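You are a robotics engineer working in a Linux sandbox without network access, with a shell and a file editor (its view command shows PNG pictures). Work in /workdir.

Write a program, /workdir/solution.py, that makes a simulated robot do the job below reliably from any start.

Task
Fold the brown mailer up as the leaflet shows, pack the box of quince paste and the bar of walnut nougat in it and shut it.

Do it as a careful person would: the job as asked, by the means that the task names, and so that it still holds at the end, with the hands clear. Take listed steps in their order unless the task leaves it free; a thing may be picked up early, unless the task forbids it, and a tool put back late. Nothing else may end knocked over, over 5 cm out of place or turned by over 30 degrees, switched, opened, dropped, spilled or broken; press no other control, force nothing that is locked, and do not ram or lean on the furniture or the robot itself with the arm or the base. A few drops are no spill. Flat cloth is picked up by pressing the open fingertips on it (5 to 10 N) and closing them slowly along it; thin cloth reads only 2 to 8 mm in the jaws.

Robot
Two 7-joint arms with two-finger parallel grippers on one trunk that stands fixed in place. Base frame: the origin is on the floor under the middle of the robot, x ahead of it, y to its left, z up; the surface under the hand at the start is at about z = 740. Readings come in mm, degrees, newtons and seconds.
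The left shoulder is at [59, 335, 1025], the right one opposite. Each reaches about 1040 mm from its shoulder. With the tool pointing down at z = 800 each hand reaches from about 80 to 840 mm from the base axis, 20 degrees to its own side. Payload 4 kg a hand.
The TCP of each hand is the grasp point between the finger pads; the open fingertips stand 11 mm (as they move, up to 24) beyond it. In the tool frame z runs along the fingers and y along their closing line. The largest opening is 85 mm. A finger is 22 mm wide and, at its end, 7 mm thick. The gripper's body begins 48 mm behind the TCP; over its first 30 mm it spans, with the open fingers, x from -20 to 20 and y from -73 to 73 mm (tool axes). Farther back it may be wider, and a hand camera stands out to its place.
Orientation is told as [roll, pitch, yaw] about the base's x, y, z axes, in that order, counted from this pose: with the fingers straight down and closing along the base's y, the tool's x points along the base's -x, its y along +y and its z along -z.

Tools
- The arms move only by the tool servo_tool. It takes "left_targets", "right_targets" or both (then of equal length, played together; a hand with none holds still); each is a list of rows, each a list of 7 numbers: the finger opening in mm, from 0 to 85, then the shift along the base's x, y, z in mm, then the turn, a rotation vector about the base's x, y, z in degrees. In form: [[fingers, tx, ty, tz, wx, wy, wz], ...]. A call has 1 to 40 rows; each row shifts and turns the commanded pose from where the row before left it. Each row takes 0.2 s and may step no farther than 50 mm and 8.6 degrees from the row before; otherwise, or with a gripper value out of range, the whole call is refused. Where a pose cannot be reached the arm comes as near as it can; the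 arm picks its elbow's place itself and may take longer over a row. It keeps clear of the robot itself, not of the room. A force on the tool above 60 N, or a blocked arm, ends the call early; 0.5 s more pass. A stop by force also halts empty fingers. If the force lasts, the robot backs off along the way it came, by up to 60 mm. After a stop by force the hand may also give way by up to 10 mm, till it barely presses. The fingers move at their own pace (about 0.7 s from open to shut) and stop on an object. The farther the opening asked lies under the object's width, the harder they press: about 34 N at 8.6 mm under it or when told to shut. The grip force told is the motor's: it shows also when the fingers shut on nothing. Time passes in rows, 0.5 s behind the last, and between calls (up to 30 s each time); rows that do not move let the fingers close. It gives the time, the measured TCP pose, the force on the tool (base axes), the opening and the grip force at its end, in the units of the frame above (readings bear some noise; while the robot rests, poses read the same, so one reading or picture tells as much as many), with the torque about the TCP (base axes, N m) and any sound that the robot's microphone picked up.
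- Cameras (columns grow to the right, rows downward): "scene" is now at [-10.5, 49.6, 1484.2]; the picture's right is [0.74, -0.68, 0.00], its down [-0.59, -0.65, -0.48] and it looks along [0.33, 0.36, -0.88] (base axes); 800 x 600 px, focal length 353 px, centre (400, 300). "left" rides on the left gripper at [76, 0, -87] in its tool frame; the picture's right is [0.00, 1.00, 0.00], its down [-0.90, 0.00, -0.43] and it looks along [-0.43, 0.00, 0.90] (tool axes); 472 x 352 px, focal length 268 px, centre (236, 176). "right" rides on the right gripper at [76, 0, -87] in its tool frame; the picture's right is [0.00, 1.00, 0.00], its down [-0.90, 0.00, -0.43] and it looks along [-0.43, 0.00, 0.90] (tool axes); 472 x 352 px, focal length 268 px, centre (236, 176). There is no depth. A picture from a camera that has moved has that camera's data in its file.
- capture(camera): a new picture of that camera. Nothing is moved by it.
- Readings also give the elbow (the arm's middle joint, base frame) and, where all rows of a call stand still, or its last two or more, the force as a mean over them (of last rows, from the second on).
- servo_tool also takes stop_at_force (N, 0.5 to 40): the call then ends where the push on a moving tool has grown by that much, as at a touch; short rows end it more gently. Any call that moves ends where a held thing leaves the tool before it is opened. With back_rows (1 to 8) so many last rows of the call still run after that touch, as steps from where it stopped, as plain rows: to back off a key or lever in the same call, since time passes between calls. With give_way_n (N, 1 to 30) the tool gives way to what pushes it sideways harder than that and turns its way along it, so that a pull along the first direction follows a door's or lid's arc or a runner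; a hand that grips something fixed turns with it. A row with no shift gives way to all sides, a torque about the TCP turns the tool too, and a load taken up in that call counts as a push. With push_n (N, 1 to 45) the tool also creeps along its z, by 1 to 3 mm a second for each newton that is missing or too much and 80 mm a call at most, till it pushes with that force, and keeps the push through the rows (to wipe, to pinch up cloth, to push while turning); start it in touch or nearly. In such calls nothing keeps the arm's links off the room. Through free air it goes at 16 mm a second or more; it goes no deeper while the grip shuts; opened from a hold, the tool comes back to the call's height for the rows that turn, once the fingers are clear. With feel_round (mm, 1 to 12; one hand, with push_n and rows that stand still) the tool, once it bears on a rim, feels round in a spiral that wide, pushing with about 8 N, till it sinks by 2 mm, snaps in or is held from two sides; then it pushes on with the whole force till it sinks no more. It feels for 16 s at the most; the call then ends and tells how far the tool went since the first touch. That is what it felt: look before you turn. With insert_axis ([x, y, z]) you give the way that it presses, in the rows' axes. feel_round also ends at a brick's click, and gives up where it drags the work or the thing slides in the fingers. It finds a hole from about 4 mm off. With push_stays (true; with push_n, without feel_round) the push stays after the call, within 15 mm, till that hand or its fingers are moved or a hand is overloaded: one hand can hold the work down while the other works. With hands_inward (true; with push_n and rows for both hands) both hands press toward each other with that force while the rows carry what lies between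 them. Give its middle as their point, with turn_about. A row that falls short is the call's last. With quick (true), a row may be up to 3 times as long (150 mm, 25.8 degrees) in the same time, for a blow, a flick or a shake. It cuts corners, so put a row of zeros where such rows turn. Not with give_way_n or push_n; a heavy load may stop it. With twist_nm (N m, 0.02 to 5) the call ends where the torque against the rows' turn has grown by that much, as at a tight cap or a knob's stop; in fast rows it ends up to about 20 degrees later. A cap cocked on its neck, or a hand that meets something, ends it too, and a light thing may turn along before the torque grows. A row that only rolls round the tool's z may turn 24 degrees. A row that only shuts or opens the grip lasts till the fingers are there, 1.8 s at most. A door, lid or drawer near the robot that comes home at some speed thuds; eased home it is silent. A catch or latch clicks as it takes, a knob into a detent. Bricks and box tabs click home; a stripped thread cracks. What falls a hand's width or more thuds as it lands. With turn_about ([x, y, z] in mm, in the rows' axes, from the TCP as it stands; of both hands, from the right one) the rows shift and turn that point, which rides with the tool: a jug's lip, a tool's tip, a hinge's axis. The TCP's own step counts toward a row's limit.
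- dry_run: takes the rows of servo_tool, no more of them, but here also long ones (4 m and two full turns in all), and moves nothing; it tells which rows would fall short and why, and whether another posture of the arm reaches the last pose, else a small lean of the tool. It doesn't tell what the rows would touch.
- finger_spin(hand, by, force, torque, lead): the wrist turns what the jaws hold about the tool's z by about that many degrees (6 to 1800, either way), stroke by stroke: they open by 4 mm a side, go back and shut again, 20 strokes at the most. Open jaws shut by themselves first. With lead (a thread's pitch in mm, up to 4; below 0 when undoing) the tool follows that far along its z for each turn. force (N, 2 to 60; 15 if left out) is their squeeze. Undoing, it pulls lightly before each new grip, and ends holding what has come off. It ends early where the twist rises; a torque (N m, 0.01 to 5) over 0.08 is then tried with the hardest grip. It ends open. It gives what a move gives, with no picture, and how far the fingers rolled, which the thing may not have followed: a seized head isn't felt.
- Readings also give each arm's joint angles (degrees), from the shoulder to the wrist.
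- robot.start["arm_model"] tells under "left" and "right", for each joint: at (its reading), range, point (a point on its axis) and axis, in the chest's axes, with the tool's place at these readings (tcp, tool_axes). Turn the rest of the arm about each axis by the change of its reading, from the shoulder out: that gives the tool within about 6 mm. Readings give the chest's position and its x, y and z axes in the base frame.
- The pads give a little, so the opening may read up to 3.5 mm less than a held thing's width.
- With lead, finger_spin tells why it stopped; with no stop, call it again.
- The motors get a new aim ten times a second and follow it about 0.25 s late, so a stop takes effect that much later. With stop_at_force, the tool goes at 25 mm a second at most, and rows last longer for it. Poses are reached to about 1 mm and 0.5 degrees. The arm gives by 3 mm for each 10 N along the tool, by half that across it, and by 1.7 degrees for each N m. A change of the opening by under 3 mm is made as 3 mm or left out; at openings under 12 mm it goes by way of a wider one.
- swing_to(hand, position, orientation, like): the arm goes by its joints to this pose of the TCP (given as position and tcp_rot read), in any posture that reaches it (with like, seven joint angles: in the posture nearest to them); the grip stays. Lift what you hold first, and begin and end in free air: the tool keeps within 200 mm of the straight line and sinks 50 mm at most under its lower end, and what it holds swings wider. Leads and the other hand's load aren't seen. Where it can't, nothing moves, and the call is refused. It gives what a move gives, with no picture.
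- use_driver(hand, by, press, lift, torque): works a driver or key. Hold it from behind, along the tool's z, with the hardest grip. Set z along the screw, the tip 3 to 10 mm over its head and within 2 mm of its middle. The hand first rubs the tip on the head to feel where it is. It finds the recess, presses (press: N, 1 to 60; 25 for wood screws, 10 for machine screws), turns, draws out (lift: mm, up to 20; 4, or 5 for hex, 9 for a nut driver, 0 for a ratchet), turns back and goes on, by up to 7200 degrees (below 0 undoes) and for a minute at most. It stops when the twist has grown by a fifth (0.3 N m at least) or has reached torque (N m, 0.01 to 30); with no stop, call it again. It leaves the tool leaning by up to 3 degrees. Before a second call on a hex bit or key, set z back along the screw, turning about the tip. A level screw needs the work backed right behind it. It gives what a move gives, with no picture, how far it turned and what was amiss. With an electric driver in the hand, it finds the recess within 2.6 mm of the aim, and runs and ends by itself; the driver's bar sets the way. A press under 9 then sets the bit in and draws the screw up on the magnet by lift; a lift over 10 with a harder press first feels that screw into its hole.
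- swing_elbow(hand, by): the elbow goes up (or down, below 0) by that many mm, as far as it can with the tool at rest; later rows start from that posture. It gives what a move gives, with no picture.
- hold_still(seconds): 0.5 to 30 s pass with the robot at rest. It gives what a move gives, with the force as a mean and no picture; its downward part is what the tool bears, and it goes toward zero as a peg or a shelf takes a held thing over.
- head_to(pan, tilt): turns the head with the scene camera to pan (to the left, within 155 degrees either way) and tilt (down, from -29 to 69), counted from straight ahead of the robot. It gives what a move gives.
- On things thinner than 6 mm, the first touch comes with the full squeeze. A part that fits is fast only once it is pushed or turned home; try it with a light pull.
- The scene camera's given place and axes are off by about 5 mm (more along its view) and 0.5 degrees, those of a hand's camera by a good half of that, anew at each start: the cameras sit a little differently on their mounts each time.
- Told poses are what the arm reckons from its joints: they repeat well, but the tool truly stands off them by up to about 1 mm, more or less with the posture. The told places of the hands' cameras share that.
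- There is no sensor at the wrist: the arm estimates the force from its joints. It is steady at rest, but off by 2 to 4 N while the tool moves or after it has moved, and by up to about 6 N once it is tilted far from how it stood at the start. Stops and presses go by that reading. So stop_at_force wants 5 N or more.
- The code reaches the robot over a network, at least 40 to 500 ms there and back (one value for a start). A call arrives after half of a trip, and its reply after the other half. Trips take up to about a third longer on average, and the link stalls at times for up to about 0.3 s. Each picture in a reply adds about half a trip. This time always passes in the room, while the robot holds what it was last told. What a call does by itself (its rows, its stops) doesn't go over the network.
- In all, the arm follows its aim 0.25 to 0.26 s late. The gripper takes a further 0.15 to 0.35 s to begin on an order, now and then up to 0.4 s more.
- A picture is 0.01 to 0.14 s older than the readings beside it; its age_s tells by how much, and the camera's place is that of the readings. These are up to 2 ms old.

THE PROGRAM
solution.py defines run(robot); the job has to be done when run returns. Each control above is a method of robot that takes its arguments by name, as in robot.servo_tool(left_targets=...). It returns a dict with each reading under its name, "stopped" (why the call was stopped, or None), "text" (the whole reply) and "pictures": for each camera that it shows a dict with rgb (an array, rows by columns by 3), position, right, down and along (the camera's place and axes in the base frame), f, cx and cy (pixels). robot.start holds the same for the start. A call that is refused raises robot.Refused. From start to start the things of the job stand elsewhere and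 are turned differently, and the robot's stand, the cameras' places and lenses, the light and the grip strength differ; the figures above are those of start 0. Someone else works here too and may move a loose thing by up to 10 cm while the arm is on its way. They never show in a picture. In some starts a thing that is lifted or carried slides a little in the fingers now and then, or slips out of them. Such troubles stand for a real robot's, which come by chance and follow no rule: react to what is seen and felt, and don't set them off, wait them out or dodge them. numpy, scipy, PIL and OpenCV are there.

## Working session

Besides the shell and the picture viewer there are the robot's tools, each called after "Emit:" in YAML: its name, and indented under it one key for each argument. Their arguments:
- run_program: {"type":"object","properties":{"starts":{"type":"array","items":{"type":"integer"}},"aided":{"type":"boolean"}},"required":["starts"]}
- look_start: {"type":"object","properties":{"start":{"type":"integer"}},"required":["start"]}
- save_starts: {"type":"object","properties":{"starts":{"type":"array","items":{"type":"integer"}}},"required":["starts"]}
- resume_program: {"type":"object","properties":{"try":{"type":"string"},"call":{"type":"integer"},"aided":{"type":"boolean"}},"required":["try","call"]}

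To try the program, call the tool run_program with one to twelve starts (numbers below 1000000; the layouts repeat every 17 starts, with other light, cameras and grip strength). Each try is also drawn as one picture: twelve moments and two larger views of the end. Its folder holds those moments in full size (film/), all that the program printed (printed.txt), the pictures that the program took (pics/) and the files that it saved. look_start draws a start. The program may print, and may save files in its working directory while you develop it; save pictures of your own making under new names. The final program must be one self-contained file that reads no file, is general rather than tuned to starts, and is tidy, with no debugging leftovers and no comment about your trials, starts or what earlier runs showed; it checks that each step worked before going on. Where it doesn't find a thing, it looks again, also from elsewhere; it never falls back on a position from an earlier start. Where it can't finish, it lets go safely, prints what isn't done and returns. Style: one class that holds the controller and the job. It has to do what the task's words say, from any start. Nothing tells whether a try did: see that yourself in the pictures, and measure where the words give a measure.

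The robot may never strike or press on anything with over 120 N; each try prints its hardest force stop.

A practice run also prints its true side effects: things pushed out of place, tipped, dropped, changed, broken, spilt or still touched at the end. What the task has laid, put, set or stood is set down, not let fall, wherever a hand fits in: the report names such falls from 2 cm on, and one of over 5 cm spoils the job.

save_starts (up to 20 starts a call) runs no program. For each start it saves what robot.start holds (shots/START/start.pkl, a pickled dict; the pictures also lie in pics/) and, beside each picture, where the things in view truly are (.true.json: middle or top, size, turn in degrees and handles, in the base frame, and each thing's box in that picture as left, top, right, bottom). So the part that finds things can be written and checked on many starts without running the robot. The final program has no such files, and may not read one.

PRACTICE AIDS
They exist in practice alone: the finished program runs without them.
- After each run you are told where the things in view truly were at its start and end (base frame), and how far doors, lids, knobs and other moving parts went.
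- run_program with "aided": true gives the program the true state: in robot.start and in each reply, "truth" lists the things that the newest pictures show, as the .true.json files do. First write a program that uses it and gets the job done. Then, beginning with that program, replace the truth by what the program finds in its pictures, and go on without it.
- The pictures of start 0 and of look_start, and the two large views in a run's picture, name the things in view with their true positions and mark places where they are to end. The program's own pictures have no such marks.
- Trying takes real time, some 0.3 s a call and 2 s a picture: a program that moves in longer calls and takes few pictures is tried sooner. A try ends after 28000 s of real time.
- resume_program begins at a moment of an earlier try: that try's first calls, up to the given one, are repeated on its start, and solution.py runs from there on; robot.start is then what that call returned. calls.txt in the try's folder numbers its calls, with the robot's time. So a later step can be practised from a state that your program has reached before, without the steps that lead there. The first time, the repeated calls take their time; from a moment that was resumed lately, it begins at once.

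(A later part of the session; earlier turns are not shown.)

```bash
cd /workdir && cat src/p3.py src/p4.py
```

```text
    # ------------------------------------------------------------------ making room

    def until(self, done, action, check, what, tries=3):
        """Repeats an action, and a look at what came of it, until it has worked."""
        for _ in range(tries):
            if done():
                return
            try:
                action()
            except (RuntimeError, self.robot.Refused) as hitch:
                print(f'A try to {what} broke off: {hitch}')
                self.withdraw()
            check()
        if not done():
            raise RuntimeError(f'could not {what}')

    def choose_work_spots(self):
        """Places that both hands reach: one for the flat blank, one for the half-made box.

        Tells whether the tray is in their way.
        """
        def bodies(place):
            finger_room = on_table(place, prism(rectangle(280, 332, -62, 42), 0, 0))
            return mailer_panels(place, self.bends) + [finger_room]

        def cost(place):
            hit = (plan_mask(bodies(place)) * blocked).sum()
            return 3 * hit + abs(place[1] - 245) + 3 * abs(place[0] - x - 10)

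        blocked = self.blocked & grown(self.on_top, -12)
        x = max(self.front_edge + 143, 345)
        y = max(self.right_edge + 255, 221)
        self.blank_spot = min((vec(x + dx, y + dy, 0) for dx in (0, 5, 10)
                               for dy in range(0, 121, 8)), key=cost)
        self.box_spot = vec(495, max(self.right_edge + 245, 240), 0)
        room = plan_mask(bodies(self.blank_spot) + bodies(self.box_spot)) > 0
        return (grown(room, 20) * plan_mask([block(TRAY, self.things[TRAY])])).any()

    def locate(self, name):
        """Finds the tray or a sweet from above; where it is gone, from farther off as well."""
        expected = self.things.get(name, self.things[TRAY])
        for height in (CLEAR, 380, None):
            if height is None:
                self.travel(LEFT, LEFT_PARK)
                expected = self.find_thing(self.view('scene'), name)
                if expected is None:
                    break
            place = self.find_thing(self.look(expected, -180, height or CLEAR), name)
            if place is not None:
                self.things[name] = place
                return
        raise RuntimeError(f'the {name} was not found')

    def slide_tray(self, goal, by_its_end=False):
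        """Slides the tray over the table by its rim, until it is seen to be at the goal."""
        def tray():
            x, y, heading = self.things[TRAY]
            return vec(x, y, goal[2] + wrap(heading - goal[2], 180))

        def slide():
            start = tray()
            if by_its_end:
                spot, yaw = (-119, -47), -270
            elif abs(start[2] + goal[2]) < 180:
                spot, yaw = (-60, 69), -180
            else:
                spot, yaw = (60, -69), -360

            def rim(place, gap, grip=None):
                return self.at((*spot, 5.5), yaw, gap=gap, grip=grip, place=place)

            self.travel(LEFT, raised(rim(start, 26), 25))
            if not self.move(LEFT, rim(start, 26), mm=4, stop_at_force=10):
                raise RuntimeError('a finger landed on the tray')
            self.move(LEFT, *[rim(start, 4, 0)] * 3)
            if self.gap(LEFT) < 1:
                raise RuntimeError('the jaws missed its rim')
            corner = goal
            if abs(start[0] - goal[0]) > 150:
                corner = min(start[0], goal[0]), *(goal if goal[0] > start[0] else start)[1:]
            self.move(LEFT, rim(corner, 4, 0), rim(goal, 4, 0), mm=15, degrees=4)
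            self.things[TRAY] = goal.copy()
            self.set_jaws(LEFT, 26)

        self.locate(TRAY)
        if self.tray_home is None:
            self.tray_home = tray()
        self.until(lambda: (abs(tray() - goal) < (15, 15, 5)).all(), slide,
                   lambda: self.locate(TRAY), 'slide the tray', 4)

    def drag_blank(self, goal):
        """Drags the flat blank to the goal with two fingertips pressed on it."""
        def miss():
            self.place[2] = wrap(self.place[2])
            return goal - self.place

        def drag():
            step = np.clip(miss(), (-120, -220, -35), (120, 220, 35))
            if step[0] < -30:
                step[1:] *= (0.3, 0)  # away from what stands behind it, before it turns
            stroke = 1.25 * step + np.clip(step, (-3, -3, -3), (3, 3, 3))  # the fingertips slip
            yaw = wrap(self.place[2] + 230 - 90, 180) - 230 - self.place[2]
            detour = max(0, 5 * abs(step[2]) - np.hypot(*step[:2]) / 2)  # it turns only as it goes
            start, *way = [self.at((65, 0, -2), yaw, gap=85, place=self.place + shift)
                           for shift in (0, stroke / 2 + (0, min(detour, 90), 0), stroke)]
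            self.travel(LEFT, raised(start, 15))
            self.move(LEFT, start, mm=5)
            self.move(LEFT, *way, mm=12, degrees=3)
            self.place = self.place + step

        self.until(lambda: (abs(miss()) < (5, 9, 3.5)).all(), drag, self.check_blank,
                   'drag the blank', 10)

    def blank_view(self, yaw, height=340):
        return self.look(on_table(self.place, (60, 0, 0)), yaw, height)

    def check_blank(self):
        view = self.blank_view(-90)
        place = self.find_blank(view)
        if place is None:
            self.survey()
            view = self.blank_view(-90)
        else:
            self.place = place
        self.fit_mailer([view])
        self.note('blank', None)

    def calibrate(self):
        """Views of the blank from three sides tell how the left camera sits on its mount."""
        views = [self.blank_view(yaw, height)
                 for yaw, height in ((-90, 340), (-180, 280), (-270, 340))]
        self.fit_mailer(views, calibrate=True)
        self.note('calibrated', self.camera_error)

    def make_room(self):
        self.survey()
        seen_from_afar = self.place.copy()
        self.check_blank()
        shift = (self.place - seen_from_afar)[:2]
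        if np.linalg.norm(shift) < 20:
            self.blocked = np.roll(self.blocked, np.round(shift / PLAN_STEP).astype(int), (1, 0))
        self.find_table_edges()
        tray_in_the_way = self.choose_work_spots()
        self.note('spots', (self.front_edge, self.right_edge, *self.blank_spot))
        if tray_in_the_way:
            side = min(self.right_edge + 80, self.blank_spot[1] - 190)
            self.slide_tray(vec(self.blank_spot[0] + 362, side, 0))
        self.drag_blank(self.blank_spot)
        self.calibrate()

    # ------------------------------------------------------------------ folding the walls

    def pin(self, hand, q, force=40):
        """Holds the blank down with closed fingers. The blank goes along if they creep."""
        self.travel(hand, raised(q, 12), *((CLEAR, ELBOW[LEFT]) if hand == LEFT else (150,)))
        self.move(hand, raised(q, 1.5), mm=6)
        before = self.measured(hand)
        self.press(hand, force)
        self.place[:2] += (self.measured(hand) - before)[:2]

    def lift_edge(self, hand, finger, reach, length, arc):
        """Presses a fingertip against the edge of a flat flap and lifts it by friction.

        finger(x, z) is the pose at x from a hinge, and the edge is expected at reach. arc
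        lists angles of the flap, which has the given length, each with how far the aim lies
        inside the edge. Gives the reach as it was felt.
        """
        def lag():
            return (self.measured(hand) - self.aim[hand])[:2] @ outward

        outward = unit(bearing(finger(1, 0) - finger(0, 0)))
        push = arc[0][1]
        for _ in range(4):
            self.move(hand, finger(reach + 10, max(self.aim[hand][2] - TABLE, 10)),
                      finger(reach + 10, 10))
            self.move(hand, finger(reach + 10, -2.5), mm=4)
            ground = self.measured(hand)[2] - TABLE
            felt = reach
            for _ in range(2):
                self.move(hand, finger(felt - push, ground - 3), mm=3)
                felt = np.clip(felt - push + lag(), reach - 6, reach + 6)
                if lag() > push - 2:
                    break
            self.note('edge', (ground, felt, lag()))
            self.move(hand, *[finger(*((felt - length, ground) + (length - inside) * unit(angle)))
                              for angle, inside in arc], mm=2.5 if length < 100 else 4)
            if lag() > 2:
                return felt
            self.note('slipped', None)
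        raise RuntimeError('its edge slips off the finger')

    def fold_front_wall(self):
        def finger(x, z, lean=0):
            return self.at((-56.5 - x, -30, z), 0, (-lean, 0), offset=(-11, 0))

        def behind(angle, radius, lean):
            return finger(*(chain((radius, 1.5), (angle, -90)) + (0, 1.5)), lean)

        self.pin(LEFT, self.at((42, -30, CARD), -90, (15, 0)))
        self.travel(RIGHT, finger(72, 100), 0)
        edge = self.lift_edge(RIGHT, finger, 65, 65, ((10, 15), (20, 15), (32, 14), (46, 10)))
        self.place[:2] += unit(self.place[2]) * (65 - edge)
        self.move(RIGHT, finger(60, 28), finger(72, 18), finger(72, 4), mm=8)
        self.move(RIGHT, *[finger(*((64.5 - push) * unit(angle) - (0, 13)))
                           for angle, push in ((16, 6), (30, 6), (45, 5), (60, 3), (75, 2))], mm=5)
        self.move(RIGHT, behind(90, 50, 0), behind(105, 50, 5), behind(120, 48, 12),
                  behind(135, 46, 18), behind(147, 45, 22), mm=5)
        self.move(RIGHT, behind(157, 45, 22), behind(167, 45, 22), mm=3)
        self.move(RIGHT, finger(-25, 42, 18), finger(-5, 50, 10), finger(35, 60), finger(45, 120),
                  mm=12)

    def check_front_wall(self):
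        self.park_right()
        self.check_mailer({'front wall': (0, 15, 30, 72, 82)}, ['left front ear'], (40, 0), -90)
        if self.bends['front wall'] > 65:
            self.bends.update({f'{side} front ear': -22 for side in SIGN})

    def fold_back_wall(self):
        """Lifts the far edge of the lid, takes the lid by its wing and folds it over."""
        def finger(x, z):
            return self.at((56.5 + x, -10, z), -360, offset=(11, 0))

        def hand(x, z, lean, gap=70, grip=None):
            return self.at((56.5 + x, 110, z), -90, (lean, 0), gap, (0, gap / 2), grip)

        def pushing(wall, lid, lean, overlap=32):
            return hand(*(chain((65, 94), (wall, lid)) - overlap * unit(90 - lean) + (0, 1.5)),
                        lean)

        def holding(wall, along=62, gap=CARD, grip=0, lean=0):
            return hand(*(chain((65, along), (wall, 90 - wall - lean)) + 1.5), lean, gap, grip)

        self.travel(LEFT, finger(195, 220), elbow=60)
        self.pin(RIGHT, self.at((-22, -10, 5), 0, (-12, 0)))
        self.move(LEFT, finger(241, 90))
        if chain((65, 168), (self.bends['back wall'], self.bends['lid']))[1] < 18:
            edge = self.lift_edge(LEFT, finger, 233.5, 233.5,
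                                  ((4, 8), (8, 8.5), (14, 9), (22, 11), (28, 14)))
            self.place[:2] += unit(self.place[2]) * (edge - 233.5)
            self.move(LEFT, finger(228, 50), mm=15)
        self.move(LEFT, finger(240, 30), finger(240, 3), mm=15)
        self.move(LEFT, *[finger(*(228 * unit(angle) - (0, 17)))
                          for angle in (5, 12, 20, 30, 40, 55)], mm=10)
        self.move(LEFT, *[finger(*(radius * unit(angle) - (0, 17)))
                          for angle, radius in ((40, 232), (25, 236), (15, 245))],
                  finger(235, 130), finger(220, 200), mm=25)
        self.travel(LEFT, hand(180, 200, 12), 0)
        self.move(LEFT, hand(175, 30, 12), hand(168, 5, 12), mm=30)
        self.move(LEFT, pushing(8, 14, 12, 34), pushing(18, 24, 12), pushing(34, 31, 8),
                  pushing(52, 36, 0), mm=10)
        self.move(LEFT, holding(52, gap=10, grip=10), jaw=8)
        self.move(LEFT, *[holding(52)] * 4)
        if self.gap(LEFT) < 1.2:
            raise RuntimeError('the lid is not in the jaws')
        self.move(LEFT, holding(62, 65), holding(75, 68), holding(90, 69), mm=5)
        for along in range(62, 40, -5):
            self.move(LEFT, holding(90, along), mm=4)
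            if self.force(LEFT)[2] > 5:
                break
        along = self.measured(LEFT)[2] - TABLE - 66
        self.move(LEFT, *[holding(wall, along) for wall in (90, 105, 120, 130, 140, 150, 160)],
                  mm=5)
        self.move(LEFT, *[holding(wall, along) for wall in (140, 125, 110, 95)],
                  holding(80, along, lean=8), mm=10, degrees=4)
        self.set_jaws(LEFT, 20)
        self.move(LEFT, raised(self.aim[LEFT], 10) + np.r_[70 * unit(self.place[2] + 90), [0] * 8])

    def check_back_wall(self):
        self.park_right()
        self.check_mailer({'back wall': range(0, 90, 8), 'lid': range(-20, 40, 10)},
                          ['front wall', 'tuck flap'], (40, 0), -90, 300)

    def fold_ear(self, hand, end):
        side, way = SIGN[hand], 1 if end == 'back' else -1
        cos, sin = unit(72 if end == 'back' else 78)
        up, inward, out = vec(way * cos, 0, sin), vec(-way * sin, 0, cos), vec(0, side, 0)

        def behind(angle, clear=0, radius=38):
            along = unit(angle) @ (out, inward)
            normal = unit(angle - 90) @ (out, inward)
            finger = 11 * abs(normal[0]) + 5 * abs(side * normal[1] - normal[2])
            height = np.interp(angle, (45, 110), (30, 18))  # low down, it spares the wall
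            point = (way * 56.5, side * 90, 1.5) + height * up + radius * along
            return self.at(point + normal * (1.5 + clear + finger), YAW_ALONG[hand], (0, side * 45))

        self.move(hand, raised(behind(-20, 24, 68), 90), behind(-20, 24, 68), behind(-20, 20))
        self.move(hand, *map(behind, (-20, 0, 20, 45, 70, 90, 110, 130, 145, 160)), mm=7)
        self.move(hand, behind(130, 4), behind(100, 4), behind(70, 8), behind(70, 30),
                  raised(behind(70, 45), 70), mm=15)

    def fold_ears(self, hand):
        beside = self.at((0, SIGN[hand] * 220, 160), YAW_ALONG[hand], (0, SIGN[hand] * 45))
        if hand == LEFT:
            self.travel(LEFT, beside, elbow=60)
            self.pin(RIGHT, self.at((-15, -10, 5), 0, (-8, 0)))
        else:
            self.pin(LEFT, self.at((-5, 50, CARD), -90))
            self.travel(RIGHT, beside, 0)
        for end in ('back', 'front'):
            if self.bends[f'{hand} {end} ear'] < 50:
                self.fold_ear(hand, end)

    def check_ears(self, hand):
        self.park_right()
        self.check_mailer({f'{hand} {end} ear': (-20, 0, 30, 76) for end in ('back', 'front')},
                          ['front wall', 'back wall', 'lid'], (10, 0),
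                          -90 if hand == LEFT else -270, 300)

    def crease_side_wall(self, hand):
        """Lifts a side wall by its edge, pushes it upright and creases its inner half down."""
        side, edge = SIGN[hand], 134.5

        def finger(y, z, lean=0, gap=0, thickness=6.5):
            return self.at((0, side * (93.2 + y), z), YAW_ALONG[hand], (0, side * lean), gap,
                           (0, -side * (gap / 2 + thickness)))

        def face(outer, inner, along=28):
            return chain((65.1, 6.9, along, 1.5), (outer, 10, inner, -90)) + (0, 1.5)

        if self.bends[f'{hand} inner wall'] < 10:
            edge = self.lift_edge(hand, finger, edge, 62,
                                  ((10, 11.5), (20, 11.5), (30, 10.5), (42, 8), (52, 6)))
            self.bends[f'{hand} inner wall'] = 50
            self.move(hand, finger(128, 32), finger(142, 20), mm=10)
        self.move(hand, finger(142, 20), finger(142, 4), mm=15)
        self.move(hand, finger(edge - 5, 4), finger(edge - 14.5, 27), finger(104, 36, 20),
                  finger(88, 40, 30), finger(*face(10, 65), 30), mm=5, degrees=5)
        self.move(hand, finger(*face(25, 62), 30), finger(*face(45, 60), 25),
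                  finger(*face(65, 60), 15, 12), finger(*face(80, 60, 31), 10, 34), mm=7, jaw=5)
        self.move(hand, finger(*face(85, 68, 37), 10, 44), finger(*face(85, 86, 38), 8, 45),
                  mm=6, jaw=5)
        y, z = face(86, 105, 35)
        self.move(hand, finger(y, z, 0, 9.5 - y, 0), mm=3, jaw=3)
        away = finger(*face(77, 55, 41), 10, 60, 22)
        self.move(hand, finger(*face(85, 86, 41), 8, 48), away, raised(away, 70), mm=12, jaw=6)

    def hold_ears(self):
        """The left hand presses on the left ears and, as it closes, stands both long walls up."""
        def on_ears(angle, radius=61):
            x, z = radius * unit(angle) + (56.5, 1.5)
            gap = min(2 * x - 7, x + 85 - widest)
            return self.at((x - gap / 2 - 3.5, 99, z), -90, gap=gap)

        first = min(self.bends['back wall'] + 30, 100)  # just behind the back ear's corner
        widest = 56.5 + 76 * unit(first)[0]
        self.travel(LEFT, raised(on_ears(first, 76), 60), 0)
        self.move(LEFT, on_ears(first, 76))
        self.move(LEFT, on_ears(first + 7, 64), mm=3, jaw=4)
        for angle in np.linspace(first + 14, 135, 5):
            self.move(LEFT, on_ears(angle), mm=3, jaw=4)
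        self.press(LEFT, 22)

    def latch_side_wall(self, hand):
        """Forks the creased wall, folds it double and presses its tabs home with the palm."""
        side, tilt = SIGN[hand], 37

        def behind(outer, lean=25, gap=56, back=0):
            y, z = chain((52, 1.5), (outer, -90)) + (0, 1.5) + back * unit(outer - lean)
            return self.at((28, side * (93.2 + y), z), YAW_ALONG[hand],
                           (0, side * (lean + 90 - outer)), gap, (0, side * gap / 2))

        def fork(gap, z, tilt=tilt, y=1.5, grip=None):
            return self.at((28, side * (93.2 + y), z + 11 * unit(tilt)[1]), YAW_ALONG[hand],
                           (-tilt, 0), gap, (0, side * gap / 2), grip)

        def push(depth, grip, mm):
            q = raised(self.aim[hand], -depth)
            q[:2] += self.force(hand)[:2] / 2
            q[GRIP] = grip
            self.move(hand, q, mm=mm)

        self.move(hand, raised(behind(50, back=70), 50), behind(36, 15, back=70), behind(36, 15),
                  mm=20)
        self.move(hand, *map(behind, (46, 55, 65, 75, 83, 91)), mm=6)
        self.move(hand, behind(91, 12, 46), fork(35, 53, 0), mm=5, jaw=4, degrees=4)
        self.move(hand, fork(31, 46, 10), fork(30, 34), fork(30, 27), mm=5, jaw=4, degrees=5)
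        self.move(hand, fork(21, 20), fork(15, 14), mm=2, jaw=3)
        if hand == RIGHT:
            self.rise(LEFT, 170)
        self.clicked = False
        self.move(hand, *[fork(10, 12, grip=8.3)] * 4, mm=0.5)
        if self.gap(hand) < 11 and self.reading[hand + '_gripper_force'] < 2:
            raise RuntimeError('the wall is not between the jaws')
        for _ in range(9):
            push(5, 8.3, 2)
            if self.clicked or self.force(hand)[2] > 38:
                break
        for grip in (13, 5, 13, 5, 13):  # the tabs find their slots as the jaws work the wall
            push(1, grip, 0.4)
            if self.clicked and grip == 13:
                push(np.clip((48 - self.force(hand)[2]) / ARM_STIFFNESS, 0, 4), grip, 1)
                break
        z = self.measured(hand)[2] - TABLE - 11 * unit(tilt)[1]
        self.move(hand, fork(16, z, y=4.5), fork(30, 25, y=12), mm=5)
        self.rise(hand, 130)

    def hold_wall(self, hand, x=0, tilt=0, slide_to=None):
        """Takes a finished side wall in the jaws and presses the box down by it."""
        def grasp(gap, grip=None):
            return self.at((x, SIGN[hand] * 89.8, 30), YAW_ALONG[hand], (-tilt, 0), gap, grip=grip)

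        self.travel(hand, raised(grasp(30), 80), CLEAR if hand == LEFT else 130)
        self.move(hand, grasp(30), mm=25)
        self.move(hand, *[grasp(10, 0)] * 2)
        if not 6 < self.gap(hand) < 14:
            raise RuntimeError(f'the {hand} wall is not where it was seen')
        if slide_to is not None:
            self.place = slide_to.copy()
            self.move(hand, grasp(10, 0), mm=15, degrees=4)
        self.press(hand, 30)
        self.place[:2] += (self.measured(hand) - grasp(10))[:2]

    def fold_side_wall(self, hand):
        if hand == RIGHT:
            self.pin(LEFT, self.at((-5, 50, CARD), -90))
            self.travel(RIGHT, self.at((0, -240, 120), 0), 0)
        else:
            self.travel(LEFT, self.at((0, 300, CLEAR), self.aim[LEFT][YAW]))
            self.hold_wall(RIGHT, slide_to=self.box_spot)
            self.travel(LEFT, self.at((0, 240, 140), -360), elbow=60)
        self.crease_side_wall(hand)
        if hand == RIGHT:
            self.hold_ears()
        self.latch_side_wall(hand)
        if hand == LEFT:
            self.let_go(RIGHT, 26)

    def check_side_wall(self, hand):
        self.park_right()
        if self.clicked:
            self.clicked = False
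            self.bends.update({f'{hand} {name}': 90 for name in (
                'outer wall', 'wall top', 'inner wall', 'front ear', 'back ear')})
            self.bends.update({'front wall': 90, 'back wall': 90, 'lid': -15})
            self.check_mailer({'lid': (-20, -10)}, ['tuck flap'], (10, 0), -270, 300)
        else:
            self.check_mailer({f'{hand} outer wall': range(0, 81, 10)},
                              ['front wall', 'back wall', 'lid'], (10, SIGN[hand] * 60), -270, 300)

    def fold_walls(self):
        bends = self.bends
        self.until(lambda: bends['front wall'] > 65, self.fold_front_wall, self.check_front_wall,
                   'fold the front wall', 5)
        if self.blank_spot[0] > FARTHEST_BLANK:
            self.drag_blank(vec(FARTHEST_BLANK - 10, *self.blank_spot[1:]))
        self.until(lambda: bends['back wall'] > 58, self.fold_back_wall, self.check_back_wall,
                   'fold the back wall', 5)
        for hand in (LEFT, RIGHT):
            self.until(lambda: min(bends[f'{hand} front ear'], bends[f'{hand} back ear']) > 50,
                       lambda: self.fold_ears(hand), lambda: self.check_ears(hand),
                       f'fold the {hand} ears')
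        for hand in (RIGHT, LEFT):
            self.until(lambda: bends[f'{hand} wall top'] == 90, lambda: self.fold_side_wall(hand),
                       lambda: self.check_side_wall(hand), f'lock the {hand} wall')
```

```bash
cd /workdir && cat src/p5.py src/p6.py src/dbg.py; cat mk mkfinal mv.sh ex/all.py
```

```text
    # ------------------------------------------------------------------ packing

    def in_mailer_frame(self, points):
        return (points - on_table(self.place, (0, 0, 0))) @ turn(0, 0, self.place[2])

    def is_packed(self, name):
        """Whether a sweet lies in the box, clear of where the flaps of the lid will go."""
        x, y, _ = self.in_mailer_frame(block(name, self.things[name])).T
        return x.min() > -49 and x.max() < 60 and abs(y).max() < 80

    def take(self, name):
        """Hovers over a sweet until it is seen to lie still, and grips it."""
        width, opening, yaw, shift = GRASP[name]

        def grasp(grip):
            x, y, heading = self.things[name]
            return self.at((0, 0, 9.5), yaw, gap=width, offset=(shift, 0), grip=grip,
                           place=(x, y, wrap(heading, 180)))

        for clear in (CLEAR, 0, 0, 0):
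            hover = raised(grasp(85), 95)
            self.travel(LEFT, hover, clear)
            place = self.find_thing(self.view(LEFT), name)
            if place is None:
                raise RuntimeError('it is no longer there')
            self.things[name] = place
            if np.linalg.norm((grasp(85) - hover)[:2]) < 12:
                break
        self.note(name, None)
        self.move(LEFT, raised(grasp(opening), 70))
        self.move(LEFT, grasp(opening), mm=5, stop_at_force=8)
        if self.aim[LEFT][2] > TABLE + 14:
            raise RuntimeError('a finger landed on something')
        for squeeze in np.arange(0.9, 6, 0.3):  # a firm grip would dent it
            self.set_jaws(LEFT, width, width - squeeze)
            self.note('squeeze', (squeeze, self.gap(LEFT), self.reading['left_gripper_force']))
            if self.reading['left_gripper_force'] > 1.4:
                break
            self.set_jaws(LEFT, width, width + 5)
        else:
            raise RuntimeError('it is not between the jaws')
        self.carrying = True
        self.carry(name, raised(self.aim[LEFT], 30))

    def carry(self, name, *poses):
        """Moves with a sweet, and keeps track of where it would lie if it slipped out."""
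        try:
            self.move(LEFT, *poses, mm=20, degrees=6)
        finally:
            self.things[name][:2] = self.aim[LEFT][:2]
        if self.reading['left_gripper_force'] < 0.5:
            raise RuntimeError('it is no longer in the jaws')

    def set_down(self):
        """Lowers what the left hand carries until it bears on something, and lets go."""
        self.move(LEFT, raised(self.aim[LEFT], TABLE + 2 - self.aim[LEFT][2]), mm=2,
                  stop_at_force=6)
        self.carrying = False
        self.set_jaws(LEFT, self.aim[LEFT][GAP], min(self.aim[LEFT][GAP] + 9, 85))
        self.move(LEFT, raised(self.aim[LEFT], 90), mm=15)

    def put_in(self, name):
        (width, _, _, shift), ((x, y), yaw, lean) = GRASP[name], BERTH[name]

        def held(*point, lean=(0, 0)):
            return self.at(point, yaw, lean, width, (shift, 0), self.aim[LEFT][GRIP])

        self.take(name)
        if self.in_mailer_frame(self.aim[LEFT][:3])[1] < -150:
            self.carry(name, held(-20, -175, 40), held(-20, -170, 92))
        else:
            self.carry(name, raised(self.aim[LEFT], 55))
        self.carry(name, held(-10, y, 92, lean=np.minimum(lean, 0)),
                   held(x, y, 85, lean=np.minimum(lean, 0)), held(x, y, 35, lean=lean))
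        self.set_down()

    def check_sweets(self):
        """Looks into the box, and seeks elsewhere what is not seen there."""
        view = self.check_mailer({}, ['lid'], (0, 0))
        for name in (QUINCE, NOUGAT):
            place = self.find_thing(view, name)
            if place is not None:
                self.things[name] = place
            if place is None or not self.is_packed(name):
                self.locate(name)
            self.note(name, None)

    def pack(self):
        x, y, _ = self.things[TRAY]
        if np.linalg.norm((x + 60, y) - self.shoulder(LEFT)[:2]) > 640:
            side = np.clip(y, self.place[1] - 260, self.place[1] - 190)
            self.slide_tray(vec(440, side, 0), by_its_end=True)
        for name in (QUINCE, NOUGAT):
            self.locate(name)
        for name in (QUINCE, NOUGAT) * 4:  # by turns, as one may lie in the way of the other
            with suppress(RuntimeError):
                self.until(lambda: self.is_packed(name), lambda: self.put_in(name),
                           self.check_sweets, f'pack the {name}', 1)
        for name in (QUINCE, NOUGAT):
            if not self.is_packed(name):
                raise RuntimeError(f'could not pack the {name}')

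    # ------------------------------------------------------------------ shutting

    def roll_wing(self, hand):
        """Takes a wing of the lid in the jaws and rolls it inward."""
        side = SIGN[hand]

        def holding(angle, gap=CARD, grip=0, back=0, lean=20):
            out = vec(-unit(angle)[1], side * unit(angle)[0])
            point = (LID_HINGE[0] + back, side * 82) + 33 * out
            return self.at((*point, 131), YAW_ACROSS[hand] + side * angle, lean * out, gap,
                           grip=grip)

        self.travel(hand, raised(holding(0, 70, 70, 18), 110), 0)
        self.move(hand, holding(0, 70, 70, 18), mm=25)
        self.move(hand, holding(0, 8, 8), holding(0), holding(0), mm=4, jaw=10)
        if self.gap(hand) < 1.2:
            raise RuntimeError('the wing is not in the jaws')
        self.move(hand, *map(holding, range(15, 91, 15)), holding(117), holding(132, lean=16),
                  mm=8, degrees=6)
        self.move(hand, *map(holding, (110, 90, 72)), mm=12)
        released = holding(72, 40, 40, 8)
        self.move(hand, released, released, raised(released, 120), mm=25)

    def pinch_wing(self, hand):
        """Pinches a half-folded wing flat against the lid, so that it springs back to square."""
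        side = SIGN[hand]

        def around(angle, behind, out=0, higher=0, grip=None):
            across, depth = chain((34, 1.5), (angle, -90))
            gap = depth + 1.5 + behind
            x, z = on_lid(-10, 66, 90, depth)
            return self.tilted((x, side * (82 + across + out), z + higher), YAW_ACROSS[hand], -10,
                               side * 70, gap, (0, side * gap / 2), grip)

        self.travel(hand, around(66, 12, 70, 70), 0)
        self.move(hand, around(66, 12, 20))
        self.move(hand, around(66, 12), around(85, 12), around(102, 10), around(120, 6),
                  around(140, 2), around(155, 0), mm=4, jaw=4)
        self.move(hand, *[around(172, 0, grip=0)] * 3, mm=4, jaw=4)
        if 1.8 * CARD < self.gap(hand) < 4 * CARD:
            self.bends[f'{hand} lid wing'] = 93
        self.move(hand, around(150, 4), around(120, 10), around(95, 12), around(80, 12),
                  mm=8, jaw=6)
        self.move(hand, around(80, 12, 70, 50), mm=15)

    def fold_wing(self, hand):
        self.travel(LEFT, self.at((-20, 200, CLEAR), -270))
        self.hold_wall(OTHER[hand], -36, 12)
        if self.bends[f'{hand} lid wing'] < 40:
            self.roll_wing(hand)
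        self.pinch_wing(hand)
        self.let_go(OTHER[hand], 26)

    def check_wing(self, hand):
        wing = f'{hand} lid wing'
        self.park_right()
        self.check_mailer({wing: (0, 20, 45, 93 if self.bends[wing] > 82 else 66)},
                          ['lid', 'tuck flap'], (20, 0), -90 if hand == LEFT else -270, 290)

    def hold_rim(self, hand):
        """Holds the box down from the side, by the top of a wall, clear of the lid's way."""
        def on_rim(z, out=0):
            return self.at((-5, SIGN[hand] * (89.5 + out), z), YAW_ACROSS[hand],
                           (0, SIGN[hand] * 84), 44, (-11, 0))

        self.travel(hand, on_rim(130, 70), 0)
        self.move(hand, on_rim(80, 10), on_rim(76), mm=25)
        self.move(hand, on_rim(54), mm=3)
        if self.measured(hand)[2] < TABLE + 61:
            raise RuntimeError(f'the fingers missed the {hand} wall')

    def leave_rim(self, hand):
        self.move(hand, raised(self.aim[hand], 30), mm=10)
        self.move(hand, raised(self.aim[hand], 60) + np.eye(10)[1] * SIGN[hand] * 70)

    def crease_tuck_flap(self):
        """Bends the tuck flap in the jaws. A lid that stands half shut is bent back by it."""
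        def holding(lid, flap, gap=CARD, grip=0, down=24, aside=0):
            x, z = on_lid(lid, LID_LENGTH, flap, down)
            return self.tilted((x, -15 - aside, z), -90, np.clip(lid + flap, 0, 92), -35, gap,
                               grip=grip)

        now = self.bends['lid'], self.bends['tuck flap']
        bent, sprung_back = (-14 - max(0, now[0] + 10) / 2, 104), (-7, 52)
        self.hold_rim(LEFT)
        self.travel(RIGHT, holding(*now, 55, 55, 84, 100), 0)
        self.move(RIGHT, holding(*now, 55, 55, 74, 40), holding(*now, 55, 55), mm=25)
        self.move(RIGHT, holding(*now, 8, 8), *[holding(*now)] * 3, mm=5, jaw=10)
        if self.gap(RIGHT) < 1.2:
            raise RuntimeError('the flap is not in the jaws')
        way = *np.linspace(now, bent, 11), *np.linspace(bent, sprung_back, 5)
        self.move(RIGHT, *[holding(*angles) for angles in way], mm=12, degrees=6)
        self.move(RIGHT, *[holding(*sprung_back, 30, 30)] * 2,
                  holding(*sprung_back, 30, 30, 90, 50), mm=12)
        self.leave_rim(LEFT)

    def check_tuck_flap(self):
        self.park_right()
        self.check_mailer({'tuck flap': (-8, 10, 30, 50), 'lid': range(-25, 60, 15)}, [], (60, 0),
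                          -270, 300)

    def fold_tuck_flap(self):
        self.until(lambda: self.bends['tuck flap'] > 35 and self.bends['lid'] < 8,
                   self.crease_tuck_flap, self.check_tuck_flap, 'fold the tuck flap')

    def ease_lid(self, poses):
        """Takes the left hand through the poses, as long as the lid gives way to it."""
        for q in poses:
            if not self.move(LEFT, q, mm=5, jaw=4, degrees=4, stop_at_force=15):
                self.bends.update({f'{hand} lid wing': 66 for hand in SIGN})
                raise RuntimeError('a flap caught on a wall')

    def tuck_in(self):
        """A finger on the tuck flap lowers the lid and steers the flap behind the front wall."""
        def on_flap(lid, flap, tilt, gap, out=0, higher=0):
            x, z = on_lid(lid, LID_LENGTH, flap, 34, 1.5 + out)
            finger = 7 if lid + flap - tilt < 90 else 0
            return self.tilted((x, 0, z + higher), -270, tilt, 15, gap, (0, gap / 2 + finger))

        self.travel(LEFT, on_flap(-8, 45, 0, 60, 10, 60))
        self.move(LEFT, on_flap(-8, 45, 0, 60, 10), mm=25)
        self.ease_lid([on_flap(*stage) for stage in (
            (-5, 54, 0, 60), (15, 63, 0, 60), (28, 73, 0, 60), (38, 85, 5, 60), (46, 102, 10, 55),
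            (50, 118, 15, 50), (58, 119, 18, 48), (64, 115, 20, 48), (70, 108, 22, 48))])

    def check_lid(self):
        self.park_right()
        self.check_mailer({'lid': (-10, 15, 30, 45, 60, 75, 91), 'tuck flap': (40, 55, 89)}, [],
                          (0, 0), -180, 280)

    def close_lid(self):
        def on_top(x, z, tilt):
            return self.tilted((x, 0, z), -270, tilt, 15, 60, (0, -30))

        if self.bends['lid'] < 65:
            if self.bends['lid'] > 8:
                self.fold_tuck_flap()
            for hand in (LEFT, RIGHT):
                self.until(lambda: self.bends[f'{hand} lid wing'] > 82,
                           lambda: self.fold_wing(hand), lambda: self.check_wing(hand),
                           f'fold the {hand} wing')
            self.fold_tuck_flap()
            self.hold_rim(RIGHT)
            self.tuck_in()
        else:
            self.hold_rim(RIGHT)
            self.travel(LEFT, on_top(-8, 120, 22))
        self.ease_lid([on_top(-8, 93, 22), on_top(-12, 84, 18), on_top(-12, 74, 12)])
        self.move(LEFT, on_top(-12, 63, 10), mm=3, stop_at_force=15)
        self.rise(LEFT, 170)
        self.leave_rim(RIGHT)

    def shut(self):
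        self.until(lambda: self.bends['lid'] > 84, self.close_lid, self.check_lid, 'shut the lid')

    # ------------------------------------------------------------------ the whole job

    def push_box_to(self, y):
        """Pushes the shut box to the left, with both fingers flat on its right wall."""
        def beside(shift):
            return self.at((0, shift - 104, 25), -270, gap=85)

        way = y - self.place[1]
        self.travel(LEFT, raised(beside(-20), 90), 170)
        if not self.move(LEFT, beside(-20), mm=5, stop_at_force=8):
            raise RuntimeError('a finger landed on something')
        self.move(LEFT, beside(0), mm=5)
        self.move(LEFT, beside(way), mm=15)
        self.move(LEFT, beside(way - 20), raised(beside(way - 20), 90))
        self.place[:2] += way * unit(self.place[2] + 90)

    def tidy_up(self):
        """Puts the tray back where it stood, with the box out of its way."""
        if self.tray_home is not None:
            clear = block(TRAY, self.tray_home)[:, 1].max() + 160
            self.until(lambda: self.place[1] > clear - 15, lambda: self.push_box_to(clear),
                       self.check_lid, 'push the box aside')
            self.slide_tray(self.tray_home)

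    def work(self):
        stages = [('make room for the blank', self.make_room),
                  ('fold up the walls', self.fold_walls),
                  ('pack the sweets', self.pack),
                  ('shut the mailer', self.shut),
                  ('put the tray back', self.tidy_up)]
        try:
            while stages:
                stages[0][1]()
                del stages[0]
            print('The mailer is folded up, packed and shut.')
        except (RuntimeError, self.robot.Refused) as failure:
            print(f'Giving up: {failure}. Not done: {", ".join(what for what, _ in stages)}.')
        with suppress(RuntimeError, self.robot.Refused):
            self.withdraw()


def run(robot):
    MailerJob(robot).work()


# ---- practice only
import pickle, time, sys, copy, zlib, base64
STATE=None; QUIET=False
SHORT={'back wall':'B','front wall':'F','right back ear':'rbe','left back ear':'lbe','right front ear':'rfe','left front ear':'lfe','right outer wall':'rO','left outer wall':'lO','right wall top':'rT','left wall top':'lT','right inner wall':'rI','left inner wall':'lI','lid':'L','right lid wing':'rW','left lid wing':'lW','tuck flap':'T'}
def ff(v,d=0): return '('+','.join(f'{x:.{d}f}' for x in v)+')'
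class Dbg(MailerJob):
    def __init__(s,robot):
        s.T={}; s.n=0; s.state={}; s.out=open('moves.txt','w',1); s.log=[]; s.seen=[]; s.absorb(robot.start); super().__init__(robot)
    def absorb(s,r):
        s.seen=[t['name'] for t in r.get('truth') or []]
        for t in r.get('truth') or []: s.T[t['name']]=t
    def call(s,control,**kw):
        r=super().call(control,**kw); s.n+=1; s.absorb(r)
        if control=='capture':
            s.log.append(dict(n=s.n,cam=kw['camera'],pic=r['pictures'][kw['camera']],T=dict(s.T),seen=s.seen,place=s.place.copy(),bends=dict(s.bends),err=s.camera_error.copy()))
        return r
    def move(s,hand,*a,**k):
        ok=None
        try:
            ok=super().move(hand,*a,**k); return ok
        finally:
            f=sys._getframe(1)
            while f.f_code.co_name in('move','press','rise','travel','set_jaws','push','carry'): f=f.f_back
            t=s.reading['text']; rr=''.join(l[:160] for l in t.split('\n') if 'reach' in l); x=('' if ok and not rr else ' !!'+str(s.reading['stopped'])[:90]+rr)+''.join(' '+l[:60] for l in t.split('\n') if l.startswith('heard'))
            s.show(f'{f.f_code.co_name}:{f.f_lineno}',hand,x,quiet=not rr and (ok or 'stop_at_force' in k))
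    def swing(s,hand,*a):
        n=s.n; super().swing(hand,*a); s.show('swing' if s.n>n else 'SWING REFUSED',hand,ff(s.reading[hand+'_joint angles']),quiet=s.n>n)
    def note(s,tag,v):
        if tag=='check': s.show(tag,'',' SEEN '+' '.join(f'{SHORT[k]}{s.bends[k]:.0f}' for k in v),short=v,quiet=QUIET)
        elif tag in (QUINCE,NOUGAT) and v is None:
            if tag in s.T:
                t=s.true(tag); d=s.things[tag]-t; d[2]=wrap(d[2],180); x=f"[{s.n}] {tag[7:]} err{ff(d,1)} at{ff(s.in_mailer_frame(vec(*s.T[tag]['centre'])))} tilt{s.T[tag].get('tilt')}"; print(x); s.out.write(x+'\n')
        elif v is None or np.ndim(v): s.show(tag,'','' if v is None else ff(v,1),quiet=tag in('edge','blank','squeeze'))
    def mark(s,what):
        s.state[s.n]={k:copy.deepcopy(v) for k,v in vars(s).items() if k not in('robot','log','state','out')}; s.state[s.n]['reading']={k:v for k,v in s.reading.items() if k!='pictures'}; x=f'[{s.n}] ---- {what}'; s.out.write(x+'\n')
    def until(s,done,action,check,what,*a):
        n=[0]
        def act():
            n[0]+=1; s.mark(what)
            if n[0]>1 and 'drag' not in what: print(f'[{s.n}] RETRY',what)
            action()
        super().until(done,act,check,what,*a)
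    def true(s,name='brown mailer'):
        m=s.T[name]; return vec(*m['centre'][:2],wrap(m['yaw']+90*(name=='brown mailer')))
    def show(s,tag,h='',extra='',quiet=False,short=None):
        t=f'[{s.n}] {tag}'
        for h in ([h] if h in SIGN else SIGN if h else []):
            M=turn(0,0,s.place[2]).T
            t+=f" {h[0]}{ff(M@(s.measured(h)[:3]-on_table(s.place,(0,0,0))),1)} F{ff(M@s.force(h))} g{s.gap(h)}/{s.reading[h+'_gripper_force']:.1f}"
        if 'brown mailer' in s.T:
            t+=f" | d{ff(s.true()-s.place,1 if 'check' in tag or 'calib' in tag else 0)} "+' '.join(f"{v}{s.T['brown mailer '+k]['now']:.0f}" for k,v in SHORT.items() if 'brown mailer '+k in s.seen and (k in short if short is not None else abs(s.T['brown mailer '+k]['now'])>2.4 and abs(s.T['brown mailer '+k]['now']-s.bends[k])>2.4))
        t+=extra; s.out.write(t+'\n')
        if not quiet: print(t)
def run(robot):
    c=Dbg(robot)
    if STATE:
        vars(c).update(pickle.loads(zlib.decompress(base64.b64decode(STATE)))); c.absorb(robot.start)
    try: job(c); c.mark('end')
    except RuntimeError as e: c.mark('gave up'); print('GAVE UP',e)
    finally: pickle.dump(c.log,open('log.pkl','wb')); pickle.dump(c.state,open('state.pkl','wb'))
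#!/bin/bash
# mk JOB [RUN CALL]
cd /workdir; cat src/p[0-9].py src/dbg.py ex/$1.py > solution.py
if [ -n "$2" ]; then python - <<P >> solution.py
import pickle,glob,zlib,base64
print('STATE=',base64.b64encode(zlib.compress(pickle.dumps(pickle.load(open(glob.glob('runs/$2*/state.pkl')[0],'rb'))[$3]))))
P
fi
python -m py_compile solution.py
#!/bin/bash
cd /workdir; python - <<'P'
import re,glob
s=''.join(open(f).read() for f in sorted(glob.glob('src/p[0-9].py')))
s=s.replace("    def note(self, *a): pass\n\n","")
s=re.sub(r"^ *self\.note\(.*\n","",s,flags=re.M).replace("robot.start.get('arm_model')","robot.start['arm_model']")
open('solution.py','w').write(s.rstrip()+'\n')
P
python -m py_compile solution.py; wc -l solution.py; awk 'length>100{print FNR": long"}' solution.py
#!/bin/bash
# mv.sh RUN FROM TO
awk -F'[][]' -v a=$2 -v b=$3 '$2>=a && $2<=b' $(ls -d /workdir/runs/$1*/ | tail -1)moves.txt | cut -c1-${4:-190}
def job(c):
    c.work()
QUIET=True
```

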